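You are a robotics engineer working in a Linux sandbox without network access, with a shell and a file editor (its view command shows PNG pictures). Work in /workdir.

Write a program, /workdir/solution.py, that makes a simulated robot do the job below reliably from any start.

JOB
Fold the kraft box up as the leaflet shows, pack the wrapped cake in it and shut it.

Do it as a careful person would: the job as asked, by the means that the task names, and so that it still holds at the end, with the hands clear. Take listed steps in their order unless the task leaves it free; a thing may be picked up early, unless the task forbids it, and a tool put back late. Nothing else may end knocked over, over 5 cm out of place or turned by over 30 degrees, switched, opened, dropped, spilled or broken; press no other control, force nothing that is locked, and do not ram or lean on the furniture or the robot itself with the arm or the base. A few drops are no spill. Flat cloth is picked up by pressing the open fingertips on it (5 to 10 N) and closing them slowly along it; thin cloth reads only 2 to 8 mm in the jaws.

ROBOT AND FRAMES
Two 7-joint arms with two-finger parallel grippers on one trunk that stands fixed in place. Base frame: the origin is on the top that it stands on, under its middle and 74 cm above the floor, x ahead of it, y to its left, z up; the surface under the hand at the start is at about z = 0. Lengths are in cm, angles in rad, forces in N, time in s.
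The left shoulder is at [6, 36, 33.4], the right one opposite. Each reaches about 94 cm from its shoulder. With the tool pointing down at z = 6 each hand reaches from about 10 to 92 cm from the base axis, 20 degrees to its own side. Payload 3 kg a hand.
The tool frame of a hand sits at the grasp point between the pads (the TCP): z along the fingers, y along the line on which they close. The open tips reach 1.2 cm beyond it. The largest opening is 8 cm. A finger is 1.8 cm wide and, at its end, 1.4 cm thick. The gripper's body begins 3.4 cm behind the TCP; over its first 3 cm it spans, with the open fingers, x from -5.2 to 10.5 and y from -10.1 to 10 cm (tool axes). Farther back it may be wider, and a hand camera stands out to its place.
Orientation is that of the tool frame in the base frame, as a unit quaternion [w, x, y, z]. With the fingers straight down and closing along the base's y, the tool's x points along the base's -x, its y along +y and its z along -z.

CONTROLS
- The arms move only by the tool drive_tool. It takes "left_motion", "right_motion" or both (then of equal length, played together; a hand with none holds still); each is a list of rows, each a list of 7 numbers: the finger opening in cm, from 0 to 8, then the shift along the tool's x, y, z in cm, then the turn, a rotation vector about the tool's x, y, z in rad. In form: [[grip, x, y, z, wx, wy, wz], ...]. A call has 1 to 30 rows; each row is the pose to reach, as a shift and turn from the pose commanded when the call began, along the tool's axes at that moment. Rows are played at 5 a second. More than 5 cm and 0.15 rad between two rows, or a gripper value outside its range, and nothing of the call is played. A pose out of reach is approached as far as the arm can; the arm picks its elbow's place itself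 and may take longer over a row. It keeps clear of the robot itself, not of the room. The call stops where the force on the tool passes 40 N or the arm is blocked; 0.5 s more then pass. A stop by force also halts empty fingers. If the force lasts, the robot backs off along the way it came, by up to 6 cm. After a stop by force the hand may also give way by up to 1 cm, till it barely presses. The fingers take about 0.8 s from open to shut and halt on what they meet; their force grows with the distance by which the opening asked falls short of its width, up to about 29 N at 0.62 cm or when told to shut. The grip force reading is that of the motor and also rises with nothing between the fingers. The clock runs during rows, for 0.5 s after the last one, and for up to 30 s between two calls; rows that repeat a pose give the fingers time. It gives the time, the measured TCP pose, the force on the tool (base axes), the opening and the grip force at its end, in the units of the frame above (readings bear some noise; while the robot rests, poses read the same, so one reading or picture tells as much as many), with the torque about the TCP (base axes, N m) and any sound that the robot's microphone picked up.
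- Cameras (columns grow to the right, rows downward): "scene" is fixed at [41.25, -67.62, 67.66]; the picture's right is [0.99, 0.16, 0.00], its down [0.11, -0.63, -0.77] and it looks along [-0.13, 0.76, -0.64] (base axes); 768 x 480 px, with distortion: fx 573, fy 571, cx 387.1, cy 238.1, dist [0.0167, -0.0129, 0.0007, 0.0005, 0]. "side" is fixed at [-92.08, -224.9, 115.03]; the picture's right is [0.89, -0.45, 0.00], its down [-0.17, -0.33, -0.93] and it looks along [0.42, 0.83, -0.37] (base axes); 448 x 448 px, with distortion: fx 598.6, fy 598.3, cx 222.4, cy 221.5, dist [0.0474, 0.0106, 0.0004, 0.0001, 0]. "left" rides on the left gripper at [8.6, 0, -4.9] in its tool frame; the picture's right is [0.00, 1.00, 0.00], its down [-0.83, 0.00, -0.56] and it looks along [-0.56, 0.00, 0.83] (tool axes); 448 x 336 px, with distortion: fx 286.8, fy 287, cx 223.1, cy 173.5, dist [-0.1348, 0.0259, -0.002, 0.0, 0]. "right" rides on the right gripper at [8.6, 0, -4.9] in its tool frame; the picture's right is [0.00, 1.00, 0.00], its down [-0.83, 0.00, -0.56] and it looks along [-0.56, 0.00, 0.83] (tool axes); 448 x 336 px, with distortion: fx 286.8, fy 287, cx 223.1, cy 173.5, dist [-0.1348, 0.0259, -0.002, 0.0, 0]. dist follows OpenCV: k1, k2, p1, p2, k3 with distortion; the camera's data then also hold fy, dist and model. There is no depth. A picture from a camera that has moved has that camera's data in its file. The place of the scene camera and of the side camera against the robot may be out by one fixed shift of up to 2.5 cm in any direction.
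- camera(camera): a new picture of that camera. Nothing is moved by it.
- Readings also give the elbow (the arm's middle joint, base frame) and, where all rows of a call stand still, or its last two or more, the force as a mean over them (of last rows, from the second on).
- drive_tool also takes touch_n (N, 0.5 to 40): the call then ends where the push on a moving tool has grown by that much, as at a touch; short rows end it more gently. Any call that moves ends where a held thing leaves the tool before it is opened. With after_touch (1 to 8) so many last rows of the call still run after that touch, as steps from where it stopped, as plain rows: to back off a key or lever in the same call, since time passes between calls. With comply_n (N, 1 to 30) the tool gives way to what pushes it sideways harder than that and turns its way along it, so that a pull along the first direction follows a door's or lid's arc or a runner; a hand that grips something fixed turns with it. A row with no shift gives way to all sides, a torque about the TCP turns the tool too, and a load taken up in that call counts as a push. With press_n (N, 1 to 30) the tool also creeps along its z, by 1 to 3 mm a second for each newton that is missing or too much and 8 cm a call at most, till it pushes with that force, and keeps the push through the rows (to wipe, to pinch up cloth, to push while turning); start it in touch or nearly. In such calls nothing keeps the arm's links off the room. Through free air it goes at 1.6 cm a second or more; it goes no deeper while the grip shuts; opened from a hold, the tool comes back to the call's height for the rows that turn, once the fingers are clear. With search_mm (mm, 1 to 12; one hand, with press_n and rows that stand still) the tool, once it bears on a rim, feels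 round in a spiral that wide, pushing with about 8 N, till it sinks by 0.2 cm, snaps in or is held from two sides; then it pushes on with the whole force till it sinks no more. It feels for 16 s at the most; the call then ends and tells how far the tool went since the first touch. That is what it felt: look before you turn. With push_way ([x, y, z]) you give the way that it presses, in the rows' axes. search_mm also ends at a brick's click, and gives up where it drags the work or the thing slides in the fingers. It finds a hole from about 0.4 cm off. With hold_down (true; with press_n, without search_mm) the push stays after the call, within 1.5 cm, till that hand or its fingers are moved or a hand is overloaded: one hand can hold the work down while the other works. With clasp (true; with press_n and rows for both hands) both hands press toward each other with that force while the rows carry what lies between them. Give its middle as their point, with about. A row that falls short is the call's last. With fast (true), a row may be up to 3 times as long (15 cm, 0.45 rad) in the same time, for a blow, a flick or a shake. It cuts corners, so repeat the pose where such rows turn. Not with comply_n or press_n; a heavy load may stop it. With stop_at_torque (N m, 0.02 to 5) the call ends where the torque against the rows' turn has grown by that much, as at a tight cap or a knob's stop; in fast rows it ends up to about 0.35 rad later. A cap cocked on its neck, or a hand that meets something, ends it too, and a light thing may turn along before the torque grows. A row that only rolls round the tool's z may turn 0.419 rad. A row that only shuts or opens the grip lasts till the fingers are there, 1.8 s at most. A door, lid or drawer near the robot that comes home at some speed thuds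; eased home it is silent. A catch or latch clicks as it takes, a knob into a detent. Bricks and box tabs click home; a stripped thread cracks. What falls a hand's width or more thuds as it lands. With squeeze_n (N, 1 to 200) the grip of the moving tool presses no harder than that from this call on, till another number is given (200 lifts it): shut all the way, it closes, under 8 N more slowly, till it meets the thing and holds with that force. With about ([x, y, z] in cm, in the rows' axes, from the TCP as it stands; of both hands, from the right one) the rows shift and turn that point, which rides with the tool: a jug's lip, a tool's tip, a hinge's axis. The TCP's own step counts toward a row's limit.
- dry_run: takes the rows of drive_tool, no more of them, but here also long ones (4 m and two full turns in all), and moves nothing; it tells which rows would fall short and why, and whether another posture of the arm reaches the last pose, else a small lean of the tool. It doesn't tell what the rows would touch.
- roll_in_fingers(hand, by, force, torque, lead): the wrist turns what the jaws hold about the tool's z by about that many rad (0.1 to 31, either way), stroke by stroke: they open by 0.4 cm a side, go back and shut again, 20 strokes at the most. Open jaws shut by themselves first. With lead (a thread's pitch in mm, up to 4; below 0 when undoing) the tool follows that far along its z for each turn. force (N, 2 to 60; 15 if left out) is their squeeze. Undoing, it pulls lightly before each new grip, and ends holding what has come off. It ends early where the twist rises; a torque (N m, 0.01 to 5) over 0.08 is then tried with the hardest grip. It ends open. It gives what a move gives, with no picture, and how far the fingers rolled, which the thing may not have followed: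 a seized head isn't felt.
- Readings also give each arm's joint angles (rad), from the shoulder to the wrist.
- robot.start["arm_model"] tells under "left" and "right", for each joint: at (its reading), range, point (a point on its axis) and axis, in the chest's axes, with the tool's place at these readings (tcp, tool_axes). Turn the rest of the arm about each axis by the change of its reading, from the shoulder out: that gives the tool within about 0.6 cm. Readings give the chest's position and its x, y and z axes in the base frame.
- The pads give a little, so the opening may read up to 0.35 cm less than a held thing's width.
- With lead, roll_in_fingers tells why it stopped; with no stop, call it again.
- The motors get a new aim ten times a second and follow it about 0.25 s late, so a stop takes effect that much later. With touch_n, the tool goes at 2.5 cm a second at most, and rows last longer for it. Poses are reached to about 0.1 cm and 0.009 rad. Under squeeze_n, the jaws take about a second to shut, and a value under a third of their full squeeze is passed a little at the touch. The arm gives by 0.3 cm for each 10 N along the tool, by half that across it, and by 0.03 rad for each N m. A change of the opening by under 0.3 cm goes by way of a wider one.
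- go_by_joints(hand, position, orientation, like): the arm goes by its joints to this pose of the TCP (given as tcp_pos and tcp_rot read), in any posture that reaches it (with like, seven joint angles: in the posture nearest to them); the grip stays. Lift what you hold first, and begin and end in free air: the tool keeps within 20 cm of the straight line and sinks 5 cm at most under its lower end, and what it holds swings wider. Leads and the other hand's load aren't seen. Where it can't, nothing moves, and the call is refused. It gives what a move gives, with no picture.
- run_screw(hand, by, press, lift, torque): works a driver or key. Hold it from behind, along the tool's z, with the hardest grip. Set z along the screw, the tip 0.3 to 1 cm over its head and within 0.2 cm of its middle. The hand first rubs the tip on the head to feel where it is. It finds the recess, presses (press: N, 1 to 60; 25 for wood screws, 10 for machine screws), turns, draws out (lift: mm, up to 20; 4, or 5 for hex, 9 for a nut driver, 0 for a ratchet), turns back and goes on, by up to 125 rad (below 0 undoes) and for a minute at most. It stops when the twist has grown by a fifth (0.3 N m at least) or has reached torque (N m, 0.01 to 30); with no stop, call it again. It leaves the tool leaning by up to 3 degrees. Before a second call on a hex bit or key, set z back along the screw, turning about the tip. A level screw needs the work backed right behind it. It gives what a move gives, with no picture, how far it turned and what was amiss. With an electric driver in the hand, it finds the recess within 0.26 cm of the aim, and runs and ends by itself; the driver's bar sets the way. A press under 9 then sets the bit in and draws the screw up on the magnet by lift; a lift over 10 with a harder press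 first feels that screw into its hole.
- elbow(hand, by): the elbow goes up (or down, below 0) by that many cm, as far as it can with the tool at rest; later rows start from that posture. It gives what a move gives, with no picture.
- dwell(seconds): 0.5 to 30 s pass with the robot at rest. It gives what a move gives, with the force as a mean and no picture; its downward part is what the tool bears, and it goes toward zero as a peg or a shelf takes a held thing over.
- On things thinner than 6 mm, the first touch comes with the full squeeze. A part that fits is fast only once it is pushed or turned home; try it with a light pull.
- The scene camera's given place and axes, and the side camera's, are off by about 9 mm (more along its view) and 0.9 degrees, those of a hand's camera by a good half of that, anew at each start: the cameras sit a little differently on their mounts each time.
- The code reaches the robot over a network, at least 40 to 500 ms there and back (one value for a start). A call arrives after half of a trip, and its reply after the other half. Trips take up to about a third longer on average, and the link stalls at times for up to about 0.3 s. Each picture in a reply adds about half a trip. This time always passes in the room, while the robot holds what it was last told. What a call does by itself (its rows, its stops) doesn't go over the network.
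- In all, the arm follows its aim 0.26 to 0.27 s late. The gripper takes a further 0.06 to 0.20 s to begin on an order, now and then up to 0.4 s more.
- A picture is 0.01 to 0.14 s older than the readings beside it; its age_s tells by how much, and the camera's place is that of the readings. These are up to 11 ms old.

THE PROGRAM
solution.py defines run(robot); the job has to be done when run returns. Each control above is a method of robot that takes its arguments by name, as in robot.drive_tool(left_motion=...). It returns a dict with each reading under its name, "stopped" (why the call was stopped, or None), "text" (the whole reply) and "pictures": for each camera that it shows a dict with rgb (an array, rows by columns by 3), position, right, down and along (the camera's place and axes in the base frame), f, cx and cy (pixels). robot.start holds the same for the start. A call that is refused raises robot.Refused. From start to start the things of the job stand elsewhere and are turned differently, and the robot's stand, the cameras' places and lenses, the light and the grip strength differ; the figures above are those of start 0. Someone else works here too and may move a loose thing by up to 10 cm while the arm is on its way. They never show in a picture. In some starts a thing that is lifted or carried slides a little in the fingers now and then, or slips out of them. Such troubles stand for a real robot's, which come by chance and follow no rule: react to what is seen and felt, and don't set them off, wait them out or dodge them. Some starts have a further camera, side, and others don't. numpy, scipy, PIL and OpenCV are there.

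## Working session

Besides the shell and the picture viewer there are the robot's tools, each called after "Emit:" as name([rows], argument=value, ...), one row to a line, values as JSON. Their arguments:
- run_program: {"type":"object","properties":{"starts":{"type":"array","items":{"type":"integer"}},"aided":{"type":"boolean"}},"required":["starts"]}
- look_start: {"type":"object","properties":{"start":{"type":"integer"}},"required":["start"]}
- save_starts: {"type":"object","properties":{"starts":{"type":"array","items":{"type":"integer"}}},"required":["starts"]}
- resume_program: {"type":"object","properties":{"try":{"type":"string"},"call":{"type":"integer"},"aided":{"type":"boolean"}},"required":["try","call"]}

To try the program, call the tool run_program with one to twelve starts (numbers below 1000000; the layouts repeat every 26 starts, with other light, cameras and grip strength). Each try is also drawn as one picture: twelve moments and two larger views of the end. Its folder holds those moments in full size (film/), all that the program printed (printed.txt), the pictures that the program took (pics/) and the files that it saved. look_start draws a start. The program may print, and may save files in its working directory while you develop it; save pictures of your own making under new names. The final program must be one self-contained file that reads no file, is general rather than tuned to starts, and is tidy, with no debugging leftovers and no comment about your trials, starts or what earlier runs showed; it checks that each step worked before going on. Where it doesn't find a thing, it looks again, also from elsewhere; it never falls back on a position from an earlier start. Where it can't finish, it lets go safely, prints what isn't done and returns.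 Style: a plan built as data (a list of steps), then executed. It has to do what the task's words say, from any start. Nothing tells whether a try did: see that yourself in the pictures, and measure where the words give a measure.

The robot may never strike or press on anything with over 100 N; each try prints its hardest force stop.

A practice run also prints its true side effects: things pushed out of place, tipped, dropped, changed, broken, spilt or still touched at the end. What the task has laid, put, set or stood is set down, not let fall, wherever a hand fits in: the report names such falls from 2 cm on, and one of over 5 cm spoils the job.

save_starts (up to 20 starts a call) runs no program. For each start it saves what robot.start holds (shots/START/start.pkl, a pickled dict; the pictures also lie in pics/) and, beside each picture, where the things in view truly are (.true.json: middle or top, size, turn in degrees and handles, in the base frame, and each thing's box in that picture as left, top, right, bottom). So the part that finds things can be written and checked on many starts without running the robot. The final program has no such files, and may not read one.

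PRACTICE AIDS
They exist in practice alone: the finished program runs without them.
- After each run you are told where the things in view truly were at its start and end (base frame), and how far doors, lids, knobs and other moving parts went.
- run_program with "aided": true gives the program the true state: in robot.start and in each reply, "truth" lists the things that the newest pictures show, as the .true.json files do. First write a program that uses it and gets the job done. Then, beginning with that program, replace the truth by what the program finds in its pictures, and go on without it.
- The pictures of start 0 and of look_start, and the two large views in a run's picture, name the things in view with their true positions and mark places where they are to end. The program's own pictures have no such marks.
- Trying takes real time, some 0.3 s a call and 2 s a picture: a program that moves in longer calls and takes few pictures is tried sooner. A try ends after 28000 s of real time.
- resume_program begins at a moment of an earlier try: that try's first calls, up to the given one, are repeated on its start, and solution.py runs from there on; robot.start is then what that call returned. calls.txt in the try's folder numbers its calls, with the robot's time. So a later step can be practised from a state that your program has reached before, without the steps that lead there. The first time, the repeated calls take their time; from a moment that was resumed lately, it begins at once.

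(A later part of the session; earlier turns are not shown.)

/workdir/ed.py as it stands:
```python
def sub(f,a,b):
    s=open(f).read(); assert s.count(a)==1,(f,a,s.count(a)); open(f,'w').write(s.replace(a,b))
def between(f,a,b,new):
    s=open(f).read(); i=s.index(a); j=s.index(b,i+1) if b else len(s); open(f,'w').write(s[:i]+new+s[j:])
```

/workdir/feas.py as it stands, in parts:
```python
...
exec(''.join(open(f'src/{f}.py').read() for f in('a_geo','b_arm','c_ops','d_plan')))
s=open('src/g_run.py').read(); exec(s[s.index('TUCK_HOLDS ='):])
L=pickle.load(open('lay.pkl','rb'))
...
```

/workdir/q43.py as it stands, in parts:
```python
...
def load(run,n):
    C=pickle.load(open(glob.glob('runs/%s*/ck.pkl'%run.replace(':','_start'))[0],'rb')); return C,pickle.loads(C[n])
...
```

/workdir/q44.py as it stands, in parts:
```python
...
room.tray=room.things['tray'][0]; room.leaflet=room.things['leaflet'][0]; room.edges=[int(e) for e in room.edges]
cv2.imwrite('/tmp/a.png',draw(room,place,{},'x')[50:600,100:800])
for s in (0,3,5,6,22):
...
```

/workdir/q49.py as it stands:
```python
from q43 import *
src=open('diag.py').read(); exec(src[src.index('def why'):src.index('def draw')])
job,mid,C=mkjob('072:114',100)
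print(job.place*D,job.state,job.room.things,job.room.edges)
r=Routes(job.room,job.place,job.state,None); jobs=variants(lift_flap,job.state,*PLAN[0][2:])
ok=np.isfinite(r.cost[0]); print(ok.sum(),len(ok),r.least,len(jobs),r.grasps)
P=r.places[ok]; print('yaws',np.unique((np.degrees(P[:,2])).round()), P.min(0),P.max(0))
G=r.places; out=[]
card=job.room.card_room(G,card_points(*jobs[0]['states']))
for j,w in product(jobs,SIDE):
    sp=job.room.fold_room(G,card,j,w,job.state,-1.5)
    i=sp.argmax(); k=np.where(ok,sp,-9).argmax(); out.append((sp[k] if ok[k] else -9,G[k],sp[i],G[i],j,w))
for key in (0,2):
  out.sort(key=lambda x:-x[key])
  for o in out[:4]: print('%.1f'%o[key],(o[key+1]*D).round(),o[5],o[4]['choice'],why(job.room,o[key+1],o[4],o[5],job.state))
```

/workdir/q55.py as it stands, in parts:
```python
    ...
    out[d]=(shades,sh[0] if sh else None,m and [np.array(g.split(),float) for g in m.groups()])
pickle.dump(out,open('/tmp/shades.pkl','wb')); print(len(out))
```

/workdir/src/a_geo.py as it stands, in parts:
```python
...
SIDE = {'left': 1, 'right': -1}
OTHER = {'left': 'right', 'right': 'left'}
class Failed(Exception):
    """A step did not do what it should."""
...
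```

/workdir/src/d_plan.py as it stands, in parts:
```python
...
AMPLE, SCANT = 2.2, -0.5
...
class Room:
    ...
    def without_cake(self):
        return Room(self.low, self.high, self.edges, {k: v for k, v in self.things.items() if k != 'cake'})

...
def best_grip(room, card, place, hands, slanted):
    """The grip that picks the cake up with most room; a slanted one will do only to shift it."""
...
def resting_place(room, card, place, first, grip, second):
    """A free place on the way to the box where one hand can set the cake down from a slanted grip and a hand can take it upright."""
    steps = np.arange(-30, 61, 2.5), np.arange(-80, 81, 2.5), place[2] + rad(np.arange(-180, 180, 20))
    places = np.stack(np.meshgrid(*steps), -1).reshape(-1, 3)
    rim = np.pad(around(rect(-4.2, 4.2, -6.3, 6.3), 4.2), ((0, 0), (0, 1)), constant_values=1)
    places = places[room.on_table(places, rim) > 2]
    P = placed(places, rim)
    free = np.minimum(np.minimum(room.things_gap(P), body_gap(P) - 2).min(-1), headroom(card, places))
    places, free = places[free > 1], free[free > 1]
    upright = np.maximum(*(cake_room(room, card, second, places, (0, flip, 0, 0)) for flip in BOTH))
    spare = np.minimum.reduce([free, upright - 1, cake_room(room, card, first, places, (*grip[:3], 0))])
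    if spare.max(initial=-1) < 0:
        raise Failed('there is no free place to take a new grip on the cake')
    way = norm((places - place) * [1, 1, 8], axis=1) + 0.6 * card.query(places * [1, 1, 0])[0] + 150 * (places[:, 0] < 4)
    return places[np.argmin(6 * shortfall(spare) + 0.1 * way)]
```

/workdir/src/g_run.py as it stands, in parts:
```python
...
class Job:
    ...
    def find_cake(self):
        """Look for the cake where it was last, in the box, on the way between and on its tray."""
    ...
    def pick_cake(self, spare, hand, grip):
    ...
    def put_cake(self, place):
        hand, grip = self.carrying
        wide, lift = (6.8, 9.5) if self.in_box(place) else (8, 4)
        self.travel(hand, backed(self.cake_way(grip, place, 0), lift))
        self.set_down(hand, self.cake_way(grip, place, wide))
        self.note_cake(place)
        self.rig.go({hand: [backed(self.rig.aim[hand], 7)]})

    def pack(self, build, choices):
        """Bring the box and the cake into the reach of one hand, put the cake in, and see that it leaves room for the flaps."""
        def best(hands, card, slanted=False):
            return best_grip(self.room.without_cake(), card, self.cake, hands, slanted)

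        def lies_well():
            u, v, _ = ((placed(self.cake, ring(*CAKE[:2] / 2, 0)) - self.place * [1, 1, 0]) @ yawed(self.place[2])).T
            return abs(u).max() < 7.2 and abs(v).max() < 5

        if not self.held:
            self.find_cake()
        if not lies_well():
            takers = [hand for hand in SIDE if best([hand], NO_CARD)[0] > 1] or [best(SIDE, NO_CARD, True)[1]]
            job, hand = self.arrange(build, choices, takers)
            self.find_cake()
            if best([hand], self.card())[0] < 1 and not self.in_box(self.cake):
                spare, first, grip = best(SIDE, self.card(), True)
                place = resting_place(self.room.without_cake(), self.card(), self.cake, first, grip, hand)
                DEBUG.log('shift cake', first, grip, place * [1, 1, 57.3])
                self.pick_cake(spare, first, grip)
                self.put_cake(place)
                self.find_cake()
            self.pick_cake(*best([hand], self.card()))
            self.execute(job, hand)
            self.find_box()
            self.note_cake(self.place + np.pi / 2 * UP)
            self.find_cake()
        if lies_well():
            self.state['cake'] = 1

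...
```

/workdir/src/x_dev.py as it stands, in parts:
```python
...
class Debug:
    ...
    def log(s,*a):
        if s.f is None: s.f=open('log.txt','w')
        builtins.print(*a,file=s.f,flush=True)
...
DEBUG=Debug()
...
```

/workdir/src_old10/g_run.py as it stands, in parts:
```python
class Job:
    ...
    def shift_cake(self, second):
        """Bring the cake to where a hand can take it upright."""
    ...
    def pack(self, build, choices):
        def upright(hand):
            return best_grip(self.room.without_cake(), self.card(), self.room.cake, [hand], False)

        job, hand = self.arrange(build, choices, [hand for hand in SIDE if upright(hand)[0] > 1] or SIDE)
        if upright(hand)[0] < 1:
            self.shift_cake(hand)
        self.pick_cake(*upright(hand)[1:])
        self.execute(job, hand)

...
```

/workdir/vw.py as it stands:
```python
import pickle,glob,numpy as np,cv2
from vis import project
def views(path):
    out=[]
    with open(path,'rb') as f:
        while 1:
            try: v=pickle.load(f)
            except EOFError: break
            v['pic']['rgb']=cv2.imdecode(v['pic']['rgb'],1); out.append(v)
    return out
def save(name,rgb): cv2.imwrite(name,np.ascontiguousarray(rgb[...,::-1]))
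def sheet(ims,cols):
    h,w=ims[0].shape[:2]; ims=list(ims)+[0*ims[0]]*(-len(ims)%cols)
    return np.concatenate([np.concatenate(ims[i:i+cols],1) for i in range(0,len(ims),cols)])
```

```bash
cd /workdir && cat > q56.py <<'E'
from vb import *
import pickle
O=pickle.load(open('/tmp/shades.pkl','rb'))
xs, ys = np.arange(-60, 81.0), np.arange(-110, 111.0)
ims=[]; seen=set()
for d,(sh,ty,room) in sorted(O.items(),key=lambda kv:(int(kv[0].split('start')[1])%26,kv[0])):
    if room is None: continue
    sh=sh.astype(float); lay=int(d.split('start')[1])%26
    e=room[2]; strip=(xs>e[0]+2)&(xs<e[1])
    M=np.nanmedian(sh,0)
    if lay not in seen:
        im=np.zeros((*M.shape,3),np.uint8); v=np.clip(np.nan_to_num(M),-1,1)
        im[...,0]=128+127*v; im[...,1]=128; im[...,2]=128-127*v; im[np.isnan(M)]=0
        im=im[::-1,::-1].copy(); cv2.putText(im,'%d T%d'%(lay,ty),(2,12),0,.4,(255,255,255))
        ims.append(cv2.resize(im,None,fx=1.6,fy=1.6)); seen.add(lay)
ims+= [ims[0]*0]*(-len(ims)%5)
cv2.imwrite('/tmp/a.png',np.vstack([np.hstack(ims[i:i+5]) for i in range(0,len(ims),5)])[...,::-1])
E
python3 q56.py
```

```text
Traceback (most recent call last):
  File "/workdir/q56.py", line 14, in <module>
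    im=im[::-1,::-1].copy(); cv2.putText(im,'%d T%d'%(lay,ty),(2,12),0,.4,(255,255,255))
                                            ~~~~~~~~^~~~~~~~~
TypeError: %d format: a real number is required, not NoneType
```

View /tmp/a.png

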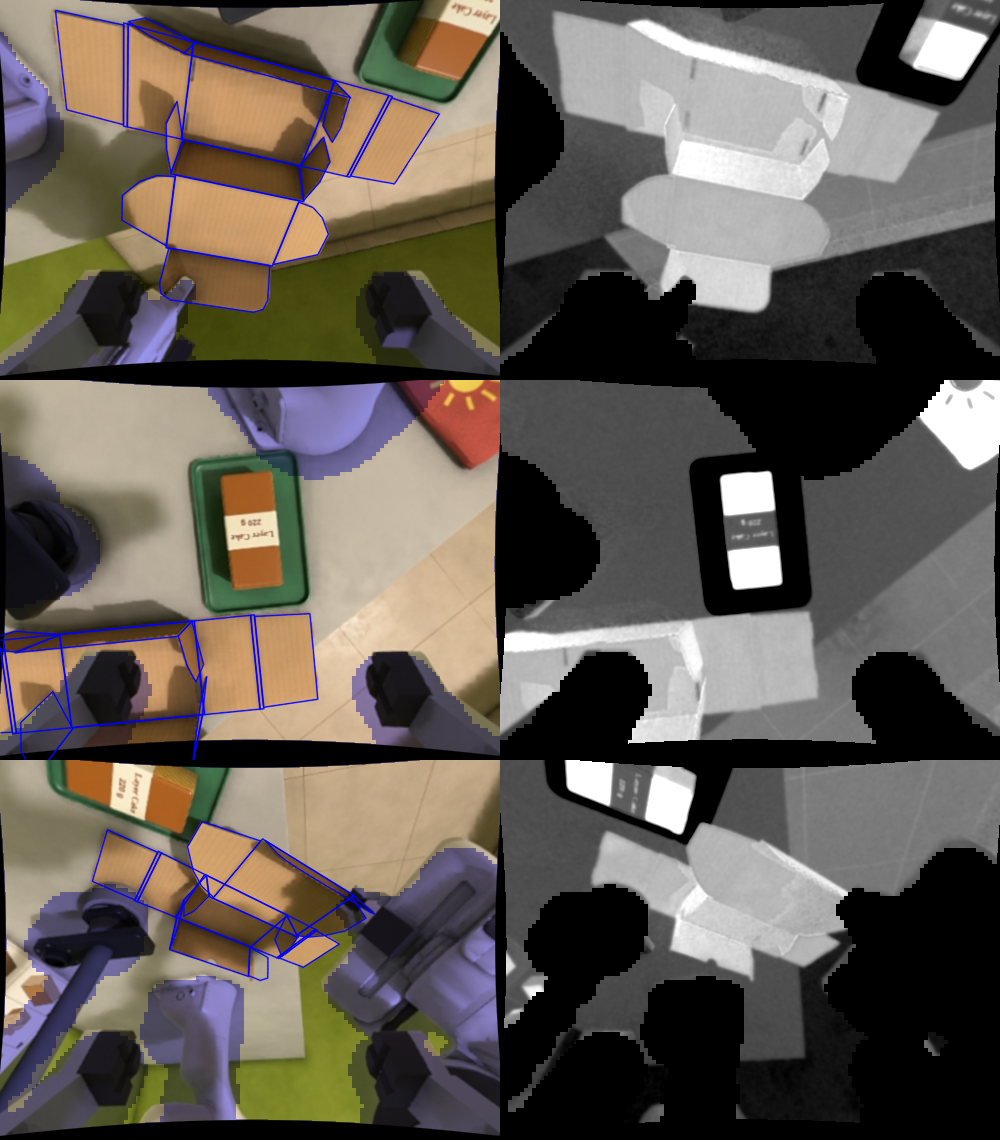

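```bash
cd /workdir && sed -i "s/%(lay,ty)/%(lay,ty or 0)/" q56.py && python3 q56.py
```

```text
(no output)
```

View /tmp/a.png

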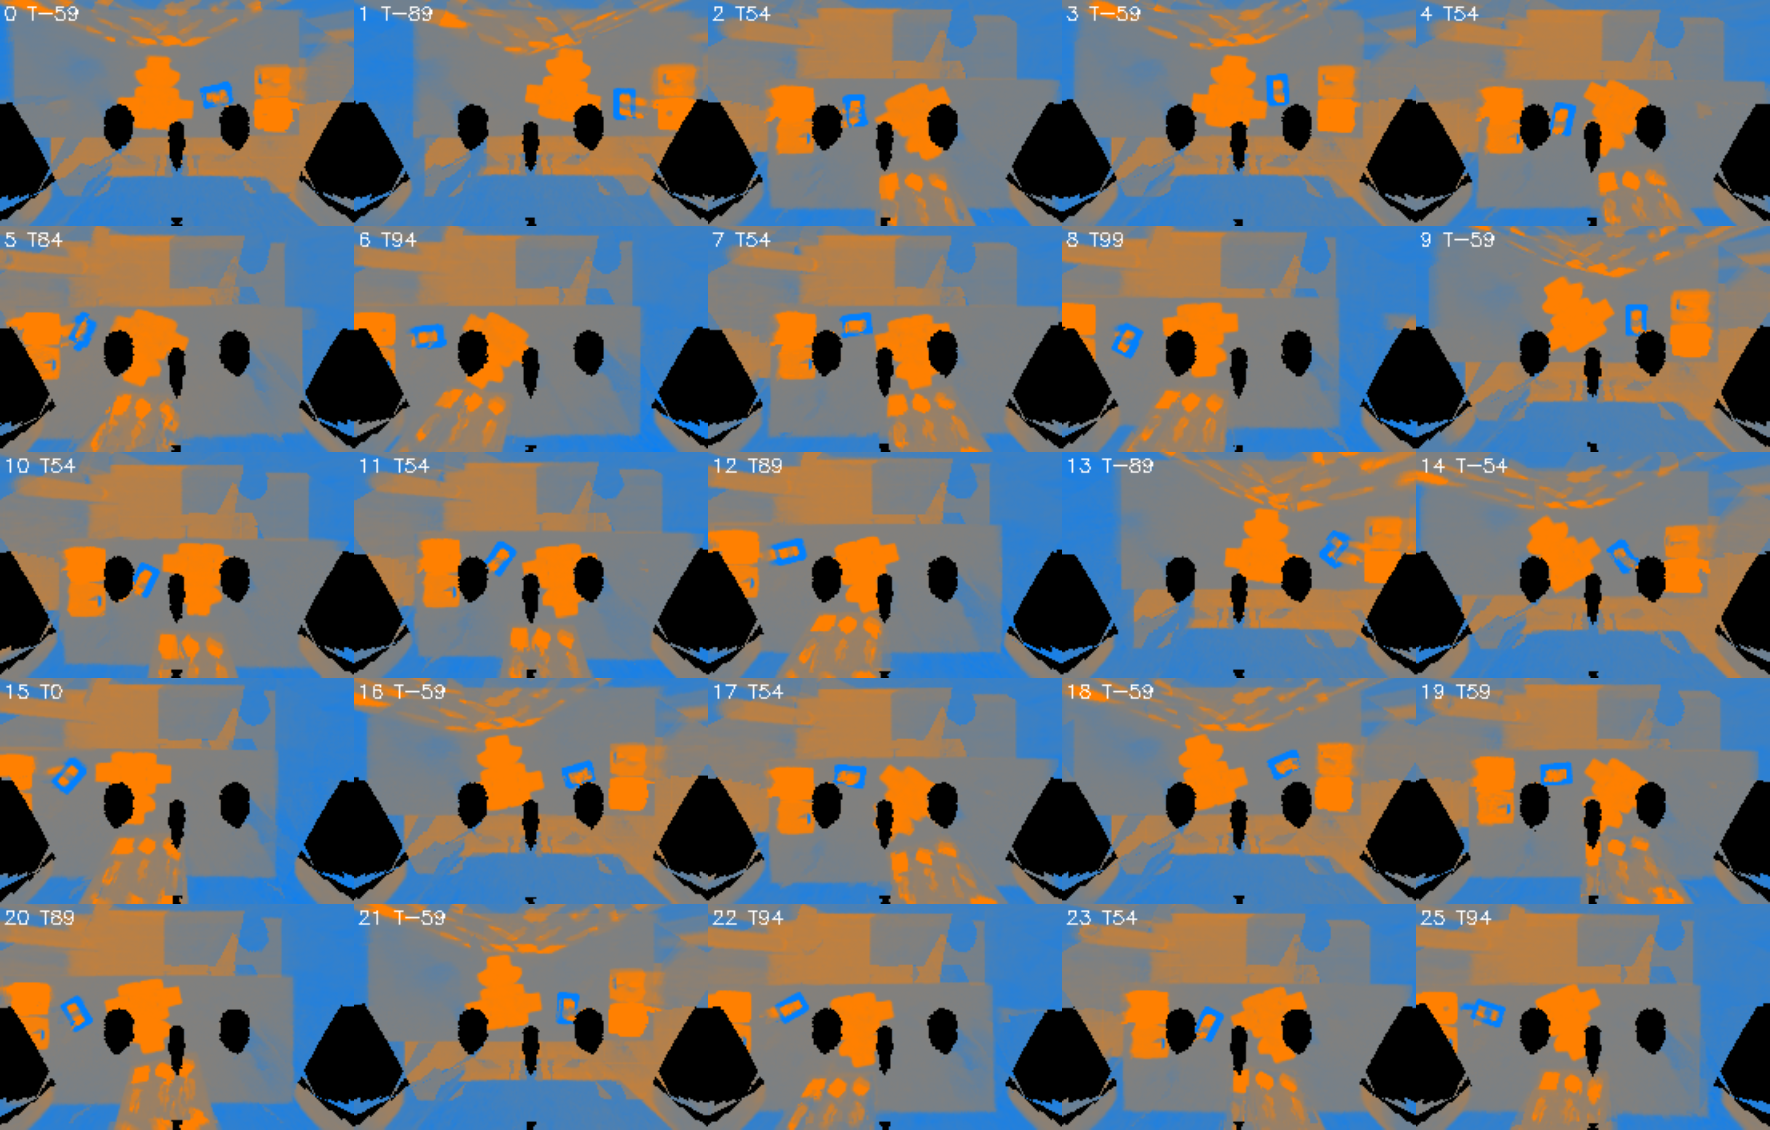

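```bash
cd /workdir && cat > q57.py <<'E'
from vb import *
import pickle
O=pickle.load(open('/tmp/shades.pkl','rb'))
xs, ys = np.arange(-60, 81.0), np.arange(-110, 111.0)
for d,(sh,ty,room) in sorted(O.items(),key=lambda kv:(int(kv[0].split('start')[1])%26,kv[0])):
    if room is None: continue
    sh=sh.astype(float); lay=int(d.split('start')[1])%26
    e=room[2]; strip=(xs>e[0]+2)&(xs<e[1])
    M=np.nanmedian(sh[:,strip],0); out=''
    for tol,share in ((.1,.15),(.15,.2),(.15,.3)):
        bare=(abs(M)<tol).sum(0)/np.maximum(np.isfinite(M).sum(0),8)
        out+=' %s'%[int(s*min(abs(ys[(bare<share)&(s*ys>55)]),default=110)) for s in (-1,1)]
    print(lay,d[5:],'T %s'%(ty and round(ty)),out,room[0][1],room[1][1])
E
python3 q57.py
```

```text
0 069_start52 T -59  [-77, 101] [-77, 102] [-77, 102] -108.0 101.0
0 070_start78 T -59  [-78, 103] [-110, 103] [-78, 103] -108.0 100.0
0 072_start104 T -59  [-76, 103] [-76, 103] [-76, 103] -79.0 99.0
0 072_start78 T -59  [-78, 103] [-110, 103] [-110, 103] -108.0 100.0
1 069_start79 T -89  [-110, 73] [-110, 72] [-110, 71] -108.0 71.0
2 067_start54 T 54  [-106, 73] [-107, 74] [-107, 73] -106.0 74.0
2 070_start80 T 54  [-107, 110] [-108, 110] [-107, 72] -106.0 105.0
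2 072_start106 T 54  [-103, 73] [-104, 73] [-103, 73] -105.0 102.0
2 072_start80 T 54  [-106, 110] [-108, 110] [-107, 72] -106.0 102.0
3 067_start29 T -59  [-110, 99] [-110, 100] [-110, 100] -78.0 101.0
3 069_start55 T -59  [-110, 102] [-110, 104] [-110, 104] -108.0 101.0
4 069_start56 T 54  [-108, 72] [-110, 72] [-109, 72] -106.0 108.0
4 072_start108 T 54  [-104, 72] [-106, 72] [-105, 72] -106.0 108.0
5 067_start57 T 84  [-79, 83] [-79, 83] [-79, 81] -77.0 108.0
6 069_start58 T 94  [-69, 86] [-69, 86] [-69, 85] -66.0 108.0
7 067_start33 T 54  [-110, 110] [-110, 110] [-110, 72] -106.0 103.0
7 070_start85 T 54  [-104, 110] [-105, 110] [-105, 75] -105.0 102.0
7 072_start111 T 54  [-105, 73] [-106, 73] [-106, 72] -105.0 102.0
7 072_start85 T 54  [-104, 85] [-105, 110] [-105, 73] -105.0 101.0
8 067_start34 T 99  [-63, 91] [-63, 90] [-62, 90] -61.0 108.0
9 067_start61 T -59  [-110, 98] [-110, 98] [-110, 98] -108.0 100.0
10 070_start88 T 54  [-104, 109] [-103, 74] [-101, 74] -103.0 106.0
10 072_start114 T 54  [-107, 85] [-109, 79] [-109, 72] -107.0 108.0
11 069_start63 T 54  [-105, 110] [-104, 110] [-103, 73] -105.0 99.0
11 070_start89 T 54  [-107, 73] [-110, 73] [-109, 73] -105.0 108.0
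11 072_start115 T 54  [-102, 73] [-102, 73] [-102, 73] -105.0 73.0
12 067_start64 T 89  [-73, 84] [-73, 85] [-73, 83] -71.0 108.0
12 070_start90 T 89  [-73, 86] [-73, 84] [-73, 82] -71.0 108.0
13 067_start39 T -89  [-110, 74] [-110, 74] [-80, 74] -108.0 71.0
14 070_start92 T -54  [-72, 105] [-73, 107] [-72, 106] -108.0 106.0
15 069_start67 T None  [-62, 91] [-62, 91] [-62, 91] -61.0 108.0
16 069_start68 T -59  [-78, 100] [-78, 101] [-78, 101] -108.0 101.0
16 070_start94 T -59  [-110, 100] [-110, 100] [-110, 98] -79.0 102.0
16 072_start120 T -59  [-110, 100] [-110, 101] [-77, 101] -79.0 101.0
16 072_start94 T -59  [-110, 100] [-110, 99] [-110, 98] -108.0 101.0
17 069_start69 T 54  [-102, 73] [-103, 73] [-103, 73] -106.0 108.0
17 070_start95 T 54  [-105, 72] [-106, 72] [-106, 72] -104.0 74.0
18 067_start44 T -59  [-77, 103] [-110, 109] [-77, 103] -108.0 102.0
19 069_start71 T 59  [-101, 110] [-101, 110] [-101, 110] -101.0 107.0
20 067_start72 T 89  [-73, 86] [-73, 85] [-73, 84] -71.0 108.0
21 069_start73 T -59  [-77, 101] [-78, 102] [-77, 102] -108.0 100.0
22 070_start100 T 94  [-68, 85] [-68, 86] [-68, 85] -66.0 108.0
22 072_start126 T 94  [-68, 84] [-69, 84] [-68, 84] -66.0 108.0
23 070_start101 T 54  [-105, 73] [-106, 73] [-106, 73] -105.0 108.0
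25 070_start103 T 94  [-67, 86] [-67, 87] [-67, 85] -66.0 108.0
```

```bash
cd /workdir && (timeout 560 python3 q51.py 0 1 2 3 4 5 6 7 8 9 10 11 12 > /tmp/o1.txt 2>&1 & timeout 560 python3 q51.py 13 14 15 16 17 18 19 20 21 22 23 25 > /tmp/o2.txt 2>&1; wait); cat /tmp/o1.txt /tmp/o2.txt | cut -c1-170
```

```text
0 [ 21. -25.  13.] takers ['left'] -> left [ 24.   8. 237.] 2.5
     left (2, -1, 30, 0) 1.3: l [ 38. -25. -27.] 4.4 r [ 40. -25.  -7.] 5.1
     right (3.5, -1, 36, 0) 1.4: l [ 38. -28.  13.] 2.4 r [ 40. -28.  -7.] 4.4 21s
1 [ 15. -58.  89.] takers ['right'] -> right [41. 26. 41.] 2.8
     right (0, 1, 30, 0) 1.4: l [ 30. -20.  89.] 3.8 r [ 35. -55.  89.] 4.1 22s
2 [11. 18. 95.] takers ['right'] -> right [ 22.  -6. 564.] 2.1
     left (-2, -1, -36, -20) 1.4: l [-25.  58. 195.] 2.6 r NONE
     right (-2, -1, -18, -20) 1.4: l NONE r [-20. -58. -25.] 3.2 15s
3 [ 25. -24. -86.] takers ['left'] -> left [ 25.   7. 253.] 2.5
     left (0, -1, 30, 0) 1.4: l [ 42. -22. -86.] 4.2 r [ 42. -22. -86.] 4.2
     right (0, -1, 30, 0) 1.4: l [ 42. -22. -86.] 4.2 r [ 42. -22. -86.] 4.2 20s
4 [ 6. 18. 80.] takers ['right'] -> right [ 22.  -8. 664.] 1.7
     left (-3.5, 1, 36, -20) 1.1: l [-22.  12. 160.] 2.5 r NONE
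     right (-3.5, -1, -18, -20) 1.2: l [-22.  10.  20.] 4.0 r [-20. -58. -40.] 3.2 16s
5 [16. 59. 64.] takers ['left'] -> left [ 21.   3. 688.] 3.1
     left (0, -1, 36, 0) 1.4: l [ 20. -18. -56.] 3.1 r [-28. -20. -16.] 1.0 16s
6 [12. 62.  6.] takers ['left'] -> left [ 19.   3. 325.] 3.8
     left (0, -1, 12, 0) 1.4: l [ 20. -18.   6.] 3.1 r [-25.  -2. -34.] 4.7 15s
7 [17. 25. 25.] takers ['right'] -> right [ 18.  -4. 931.] 3.1
     left (-3.5, 1, 36, 0) 1.4: l [-22.  10. 165.] 3.0 r NONE
     right (-2, -1, -12, 0) 1.4: l [-25.  10.   5.] 2.4 r [-20. -58. -35.] 3.2 15s
8 [ 8. 69. 63.] takers ['left'] -> left [ 26.   9. 233.] 3.0 9s
9 [ 21. -27. -89.] takers ['right'] -> right [ 18.   4. -43.] 3.1
     left (2, -1, 36, 0) 1.4: l [  32.  -15. -109.] 4.8 r [  32.  -15. -109.] 3.3
     right (0, -1, 36, 0) 1.4: l [  32.  -15. -109.] 4.8 r [  32.  -15. -109.] 3.3 21s
10 no run
11 [14. 19. 55.] takers ['right'] -> right [ 21.  -6. 567.] 2.7
     left (0, -1, -36, 0) 1.4: l [-25.  58. -25.] 2.6 r NONE
     right (0, -1, -12, 0) 1.4: l NONE r [-20. -58. -65.] 3.2 15s
12 [18. 59. 15.] takers ['left'] -> left [ 26.   8. 216.] 2.6
     left (0, -1, 18, 0) 1.4: l [-18.  60.  -5.] 3.1 r NONE 18s
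13 [ 20. -59.  50.] takers ['right'] -> right [ 39.  29. 229.] 3.3
     right (0, -1, -12, 0) 1.4: l [ 35. -22.  50.] 4.2 r [ 38. -50.  50.] 3.9 22s
14 [ 13. -19. -47.] takers ['left'] -> left [ 26.   3. 602.] 2.4
     left (0, 1, -12, 0) 1.4: l [ 38. -28. -47.] 3.2 r [ 40. -28. -47.] 3.6
     right (0, -1, 36, 0) 1.4: l [ 38. -28. -87.] 3.2 r [ 40. -28. -67.] 3.6 19s
15 [19. 66. 49.] takers ['left'] -> left [ 25.   9. 216.] 2.1 10s
16 [ 21. -29.  15.] takers ['left'] -> left [ 29.   9. 215.] 2.2
     left (3.5, 1, -36, -12) 0.2: l [ 38. -28. -65.] 3.2 r [ 40. -32.  35.] 3.6
     right (3.5, -1, 36, -20) -0.2: l [ 38. -28. -65.] 3.2 r [ 40. -30.  -5.] 4.0 21s
17 [20. 21. -8.] takers ['right'] -> right [ 20.  -5. 568.] 3.0
     left (0, -1, -36, 0) 1.4: l [-22.  12.  -8.] 3.5 r NONE
     right (0, -1, -6, 0) 1.4: l [-25.   5.  -8.] 2.6 r [-20. -58. -48.] 3.2 15s
18 [ 26. -29.  24.] takers ['right'] -> right [ 18.   6. 687.] 2.4
     left (2, 1, -30, -12) 1.4: l [ 38. -20.  24.] 4.1 r [ 38. -20.  24.] 4.1
     right (0, 1, 36, 12) 1.4: l [ 30. -10.  44.] 5.8 r [ 30. -10.  44.] 4.7 19s
19 [20. 23.  4.] takers ['right'] -> right [ 26.  -9. 308.] 2.4
     left (0, 1, 36, 0) 1.4: l [-20.  15. 164.] 2.8 r NONE
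     right (0, -1, -6, 0) 1.4: l [ 15.   5. -56.] 1.0 r [ 28. -60.   4.] 1.8 17s
20 [ 12.  62. -59.] takers ['left'] -> left [ 25.  -7. 330.] 3.3
     left (0, -1, 18, 0) 1.4: l [-18.  60.   1.] 3.1 r NONE 18s
21 [ 16. -23. -94.] takers ['right'] -> right [ 22.   2. -59.] 2.3
     left (3.5, -1, 36, 20) 0.7: l [  32.  -15. -134.] 3.4 r [  32.  -15. -134.] 3.3
     right (3.5, -1, 36, 0) 1.1: l [  32.  -15. -134.] 3.4 r [  32.  -15. -134.] 3.3 21s
22 [16. 58. 29.] takers ['left'] -> left [ 20.  -4. 576.] 4.1
     left (0, -1, 24, 0) 1.4: l [-18.  60.   9.] 3.1 r [ 22.  18. 169.] 4.3 16s
23 [ 5. 19. 64.] takers ['right'] -> right [ 24.  -9. 649.] 1.5
     left (-2, 1, 36, -20) 1.4: l [-25.  60. 184.] 3.2 r [22. 18.  4.] 4.4
     right (-3.5, -1, -18, -12) 1.4: l NONE r [ 22.  18. -16.] 4.4 16s
25 [ 13.  65. -19.] takers ['left'] -> left [ 20.  -1. 574.] 2.5
     left (0, -1, 6, 0) 1.4: l [-18.  60.  61.] 3.1 r NONE 16s
```

```bash
cd /workdir && cat > /tmp/e1.py <<'E'
from ed import *
g='src/g_run.py'; d='src/d_plan.py'
sub(g,'''                spare, first, grip = best(SIDE, self.card(), True)
                place = resting_place(self.room.without_cake(), self.card(), self.cake, first, grip, hand)
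                DEBUG.log('shift cake', first, grip, place * [1, 1, 57.3])
                self.pick_cake(spare, first, grip)
                self.put_cake(place)
                self.find_cake()
''','''                self.shift_cake(hand)
''')
sub(g,'''    def pack(self, build, choices):
''','''    def shift_cake(self, taker):
        """Move the cake, by a slanted grip, to where the hand that is to pack it can take it upright."""
        room, card = self.room.without_cake(), self.card()
        grips = [best_grip(room, card, self.cake, [hand], True) for hand in (taker, OTHER[taker])]
        for spare, hand, grip in sorted(grips, key=lambda found: -min(found[0], 1)):
            if spare > SCANT and (place := resting_place(room, card, self.cake, hand, grip, taker)) is not None:
                DEBUG.log('shift cake', hand, grip, place * [1, 1, 57.3])
                self.pick_cake(spare, hand, grip)
                self.put_cake(place)
                return self.find_cake()
        raise Failed('there is no free place to take a new grip on the cake')

    def pack(self, build, choices):
''')
sub(d,'''    if spare.max(initial=-1) < 0:
        raise Failed('there is no free place to take a new grip on the cake')
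''','''    if spare.max(initial=-1) < 0:
        return None
''')
E
PYTHONPATH=. python3 /tmp/e1.py && timeout 500 python3 q49.py 2>&1 | cut -c1-250
```

```text
[ 19.04 -17.01  87.04] {'front': 56} {'leaflet': (array([-41.38,  -7.12,   1.52]), array([42. , 19.3, 26.5])), 'tray': (array([ 0.07, 20.11,  1.11]), array([13. , 19. ,  1.2])), 0: (array([ 0., 56.,  0.]), array([45. , 25. ,  2.5])), 'cake': (array([
1164 25668 0.3 364 [('left', ('front', 0, 0, 1)), ('left', ('front', 0, 0, -1)), ('left', ('front', 1, 30, 1)), ('left', ('front', -1, 30, 1)), ('right', ('front', 0, 0, 1)), ('right', ('front', 0, 0, -1)), ('right', ('front', 1, 30, 1)), ('right', (
yaws [ 87.  97. 107. 117. 127. 137. 147. 157. 167. 177. 187. 197. 207. 217. 227. 237. 247. 397. 407. 417. 427. 437.] [ -0.96 -29.01   1.52] [21.04  4.99  7.63]
0.9 [ 13. -13. 217.] right ('tuck', -0.5, 1, (-55, 25, -1, 0), True) {'hold body24': 0.9, 'table': 1.0, 'work q4': 1.1, 'hold q7': 1.2}
0.9 [ 13. -13. 217.] right ('tuck', -0.5, 1, (-55, 25, 1, 0), True) {'hold body24': 0.9, 'table': 1.0, 'work q4': 1.1}
0.9 [ 13. -13. 217.] right ('tuck', -0.5, -1, (-55, 25, 1, 0), True) {'hold body24': 0.9, 'table': 1.0, 'work q4': 1.1, 'arms': 1.1}
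0.8 [ 15. -11. 217.] right ('tuck', 0, 1, (-55, 25, -1, 0), True) {'table': 0.8, 'hold body24': 1.4, 'work q4': 1.4, 'hold q7': 1.6}
2.2 [ 15.  -9. 327.] left ('tuck', 0.5, 1, (-30, 40, -1, 3.5), True) {'work swing': 2.2, 'hold body21': 2.4, 'arms': 2.4, 'card/body': 2.5, 'table': 2.7}
2.1 [  7. -19. 237.] right ('tuck', -1, 1, (-55, 25, 1, 0), True) {'card/body': 2.1, 'table': 2.3, 'arms': 2.3, 'hold body2': 2.7, 'work q4': 2.7}
2.0 [ 15. -15. 317.] left ('tuck', 0, 1, (-30, 40, -1, 3.5), True) {'table': 2.0, 'hold swing': 2.4, 'arms': 2.4, 'card/body': 2.7}
1.9 [ 11. -13. 317.] left ('tuck', 1, 1, (-30, 40, -1, 3.5), True) {'card/body': 1.9, 'hold q1': 1.9, 'arms': 2.4, 'table': 2.8}
```

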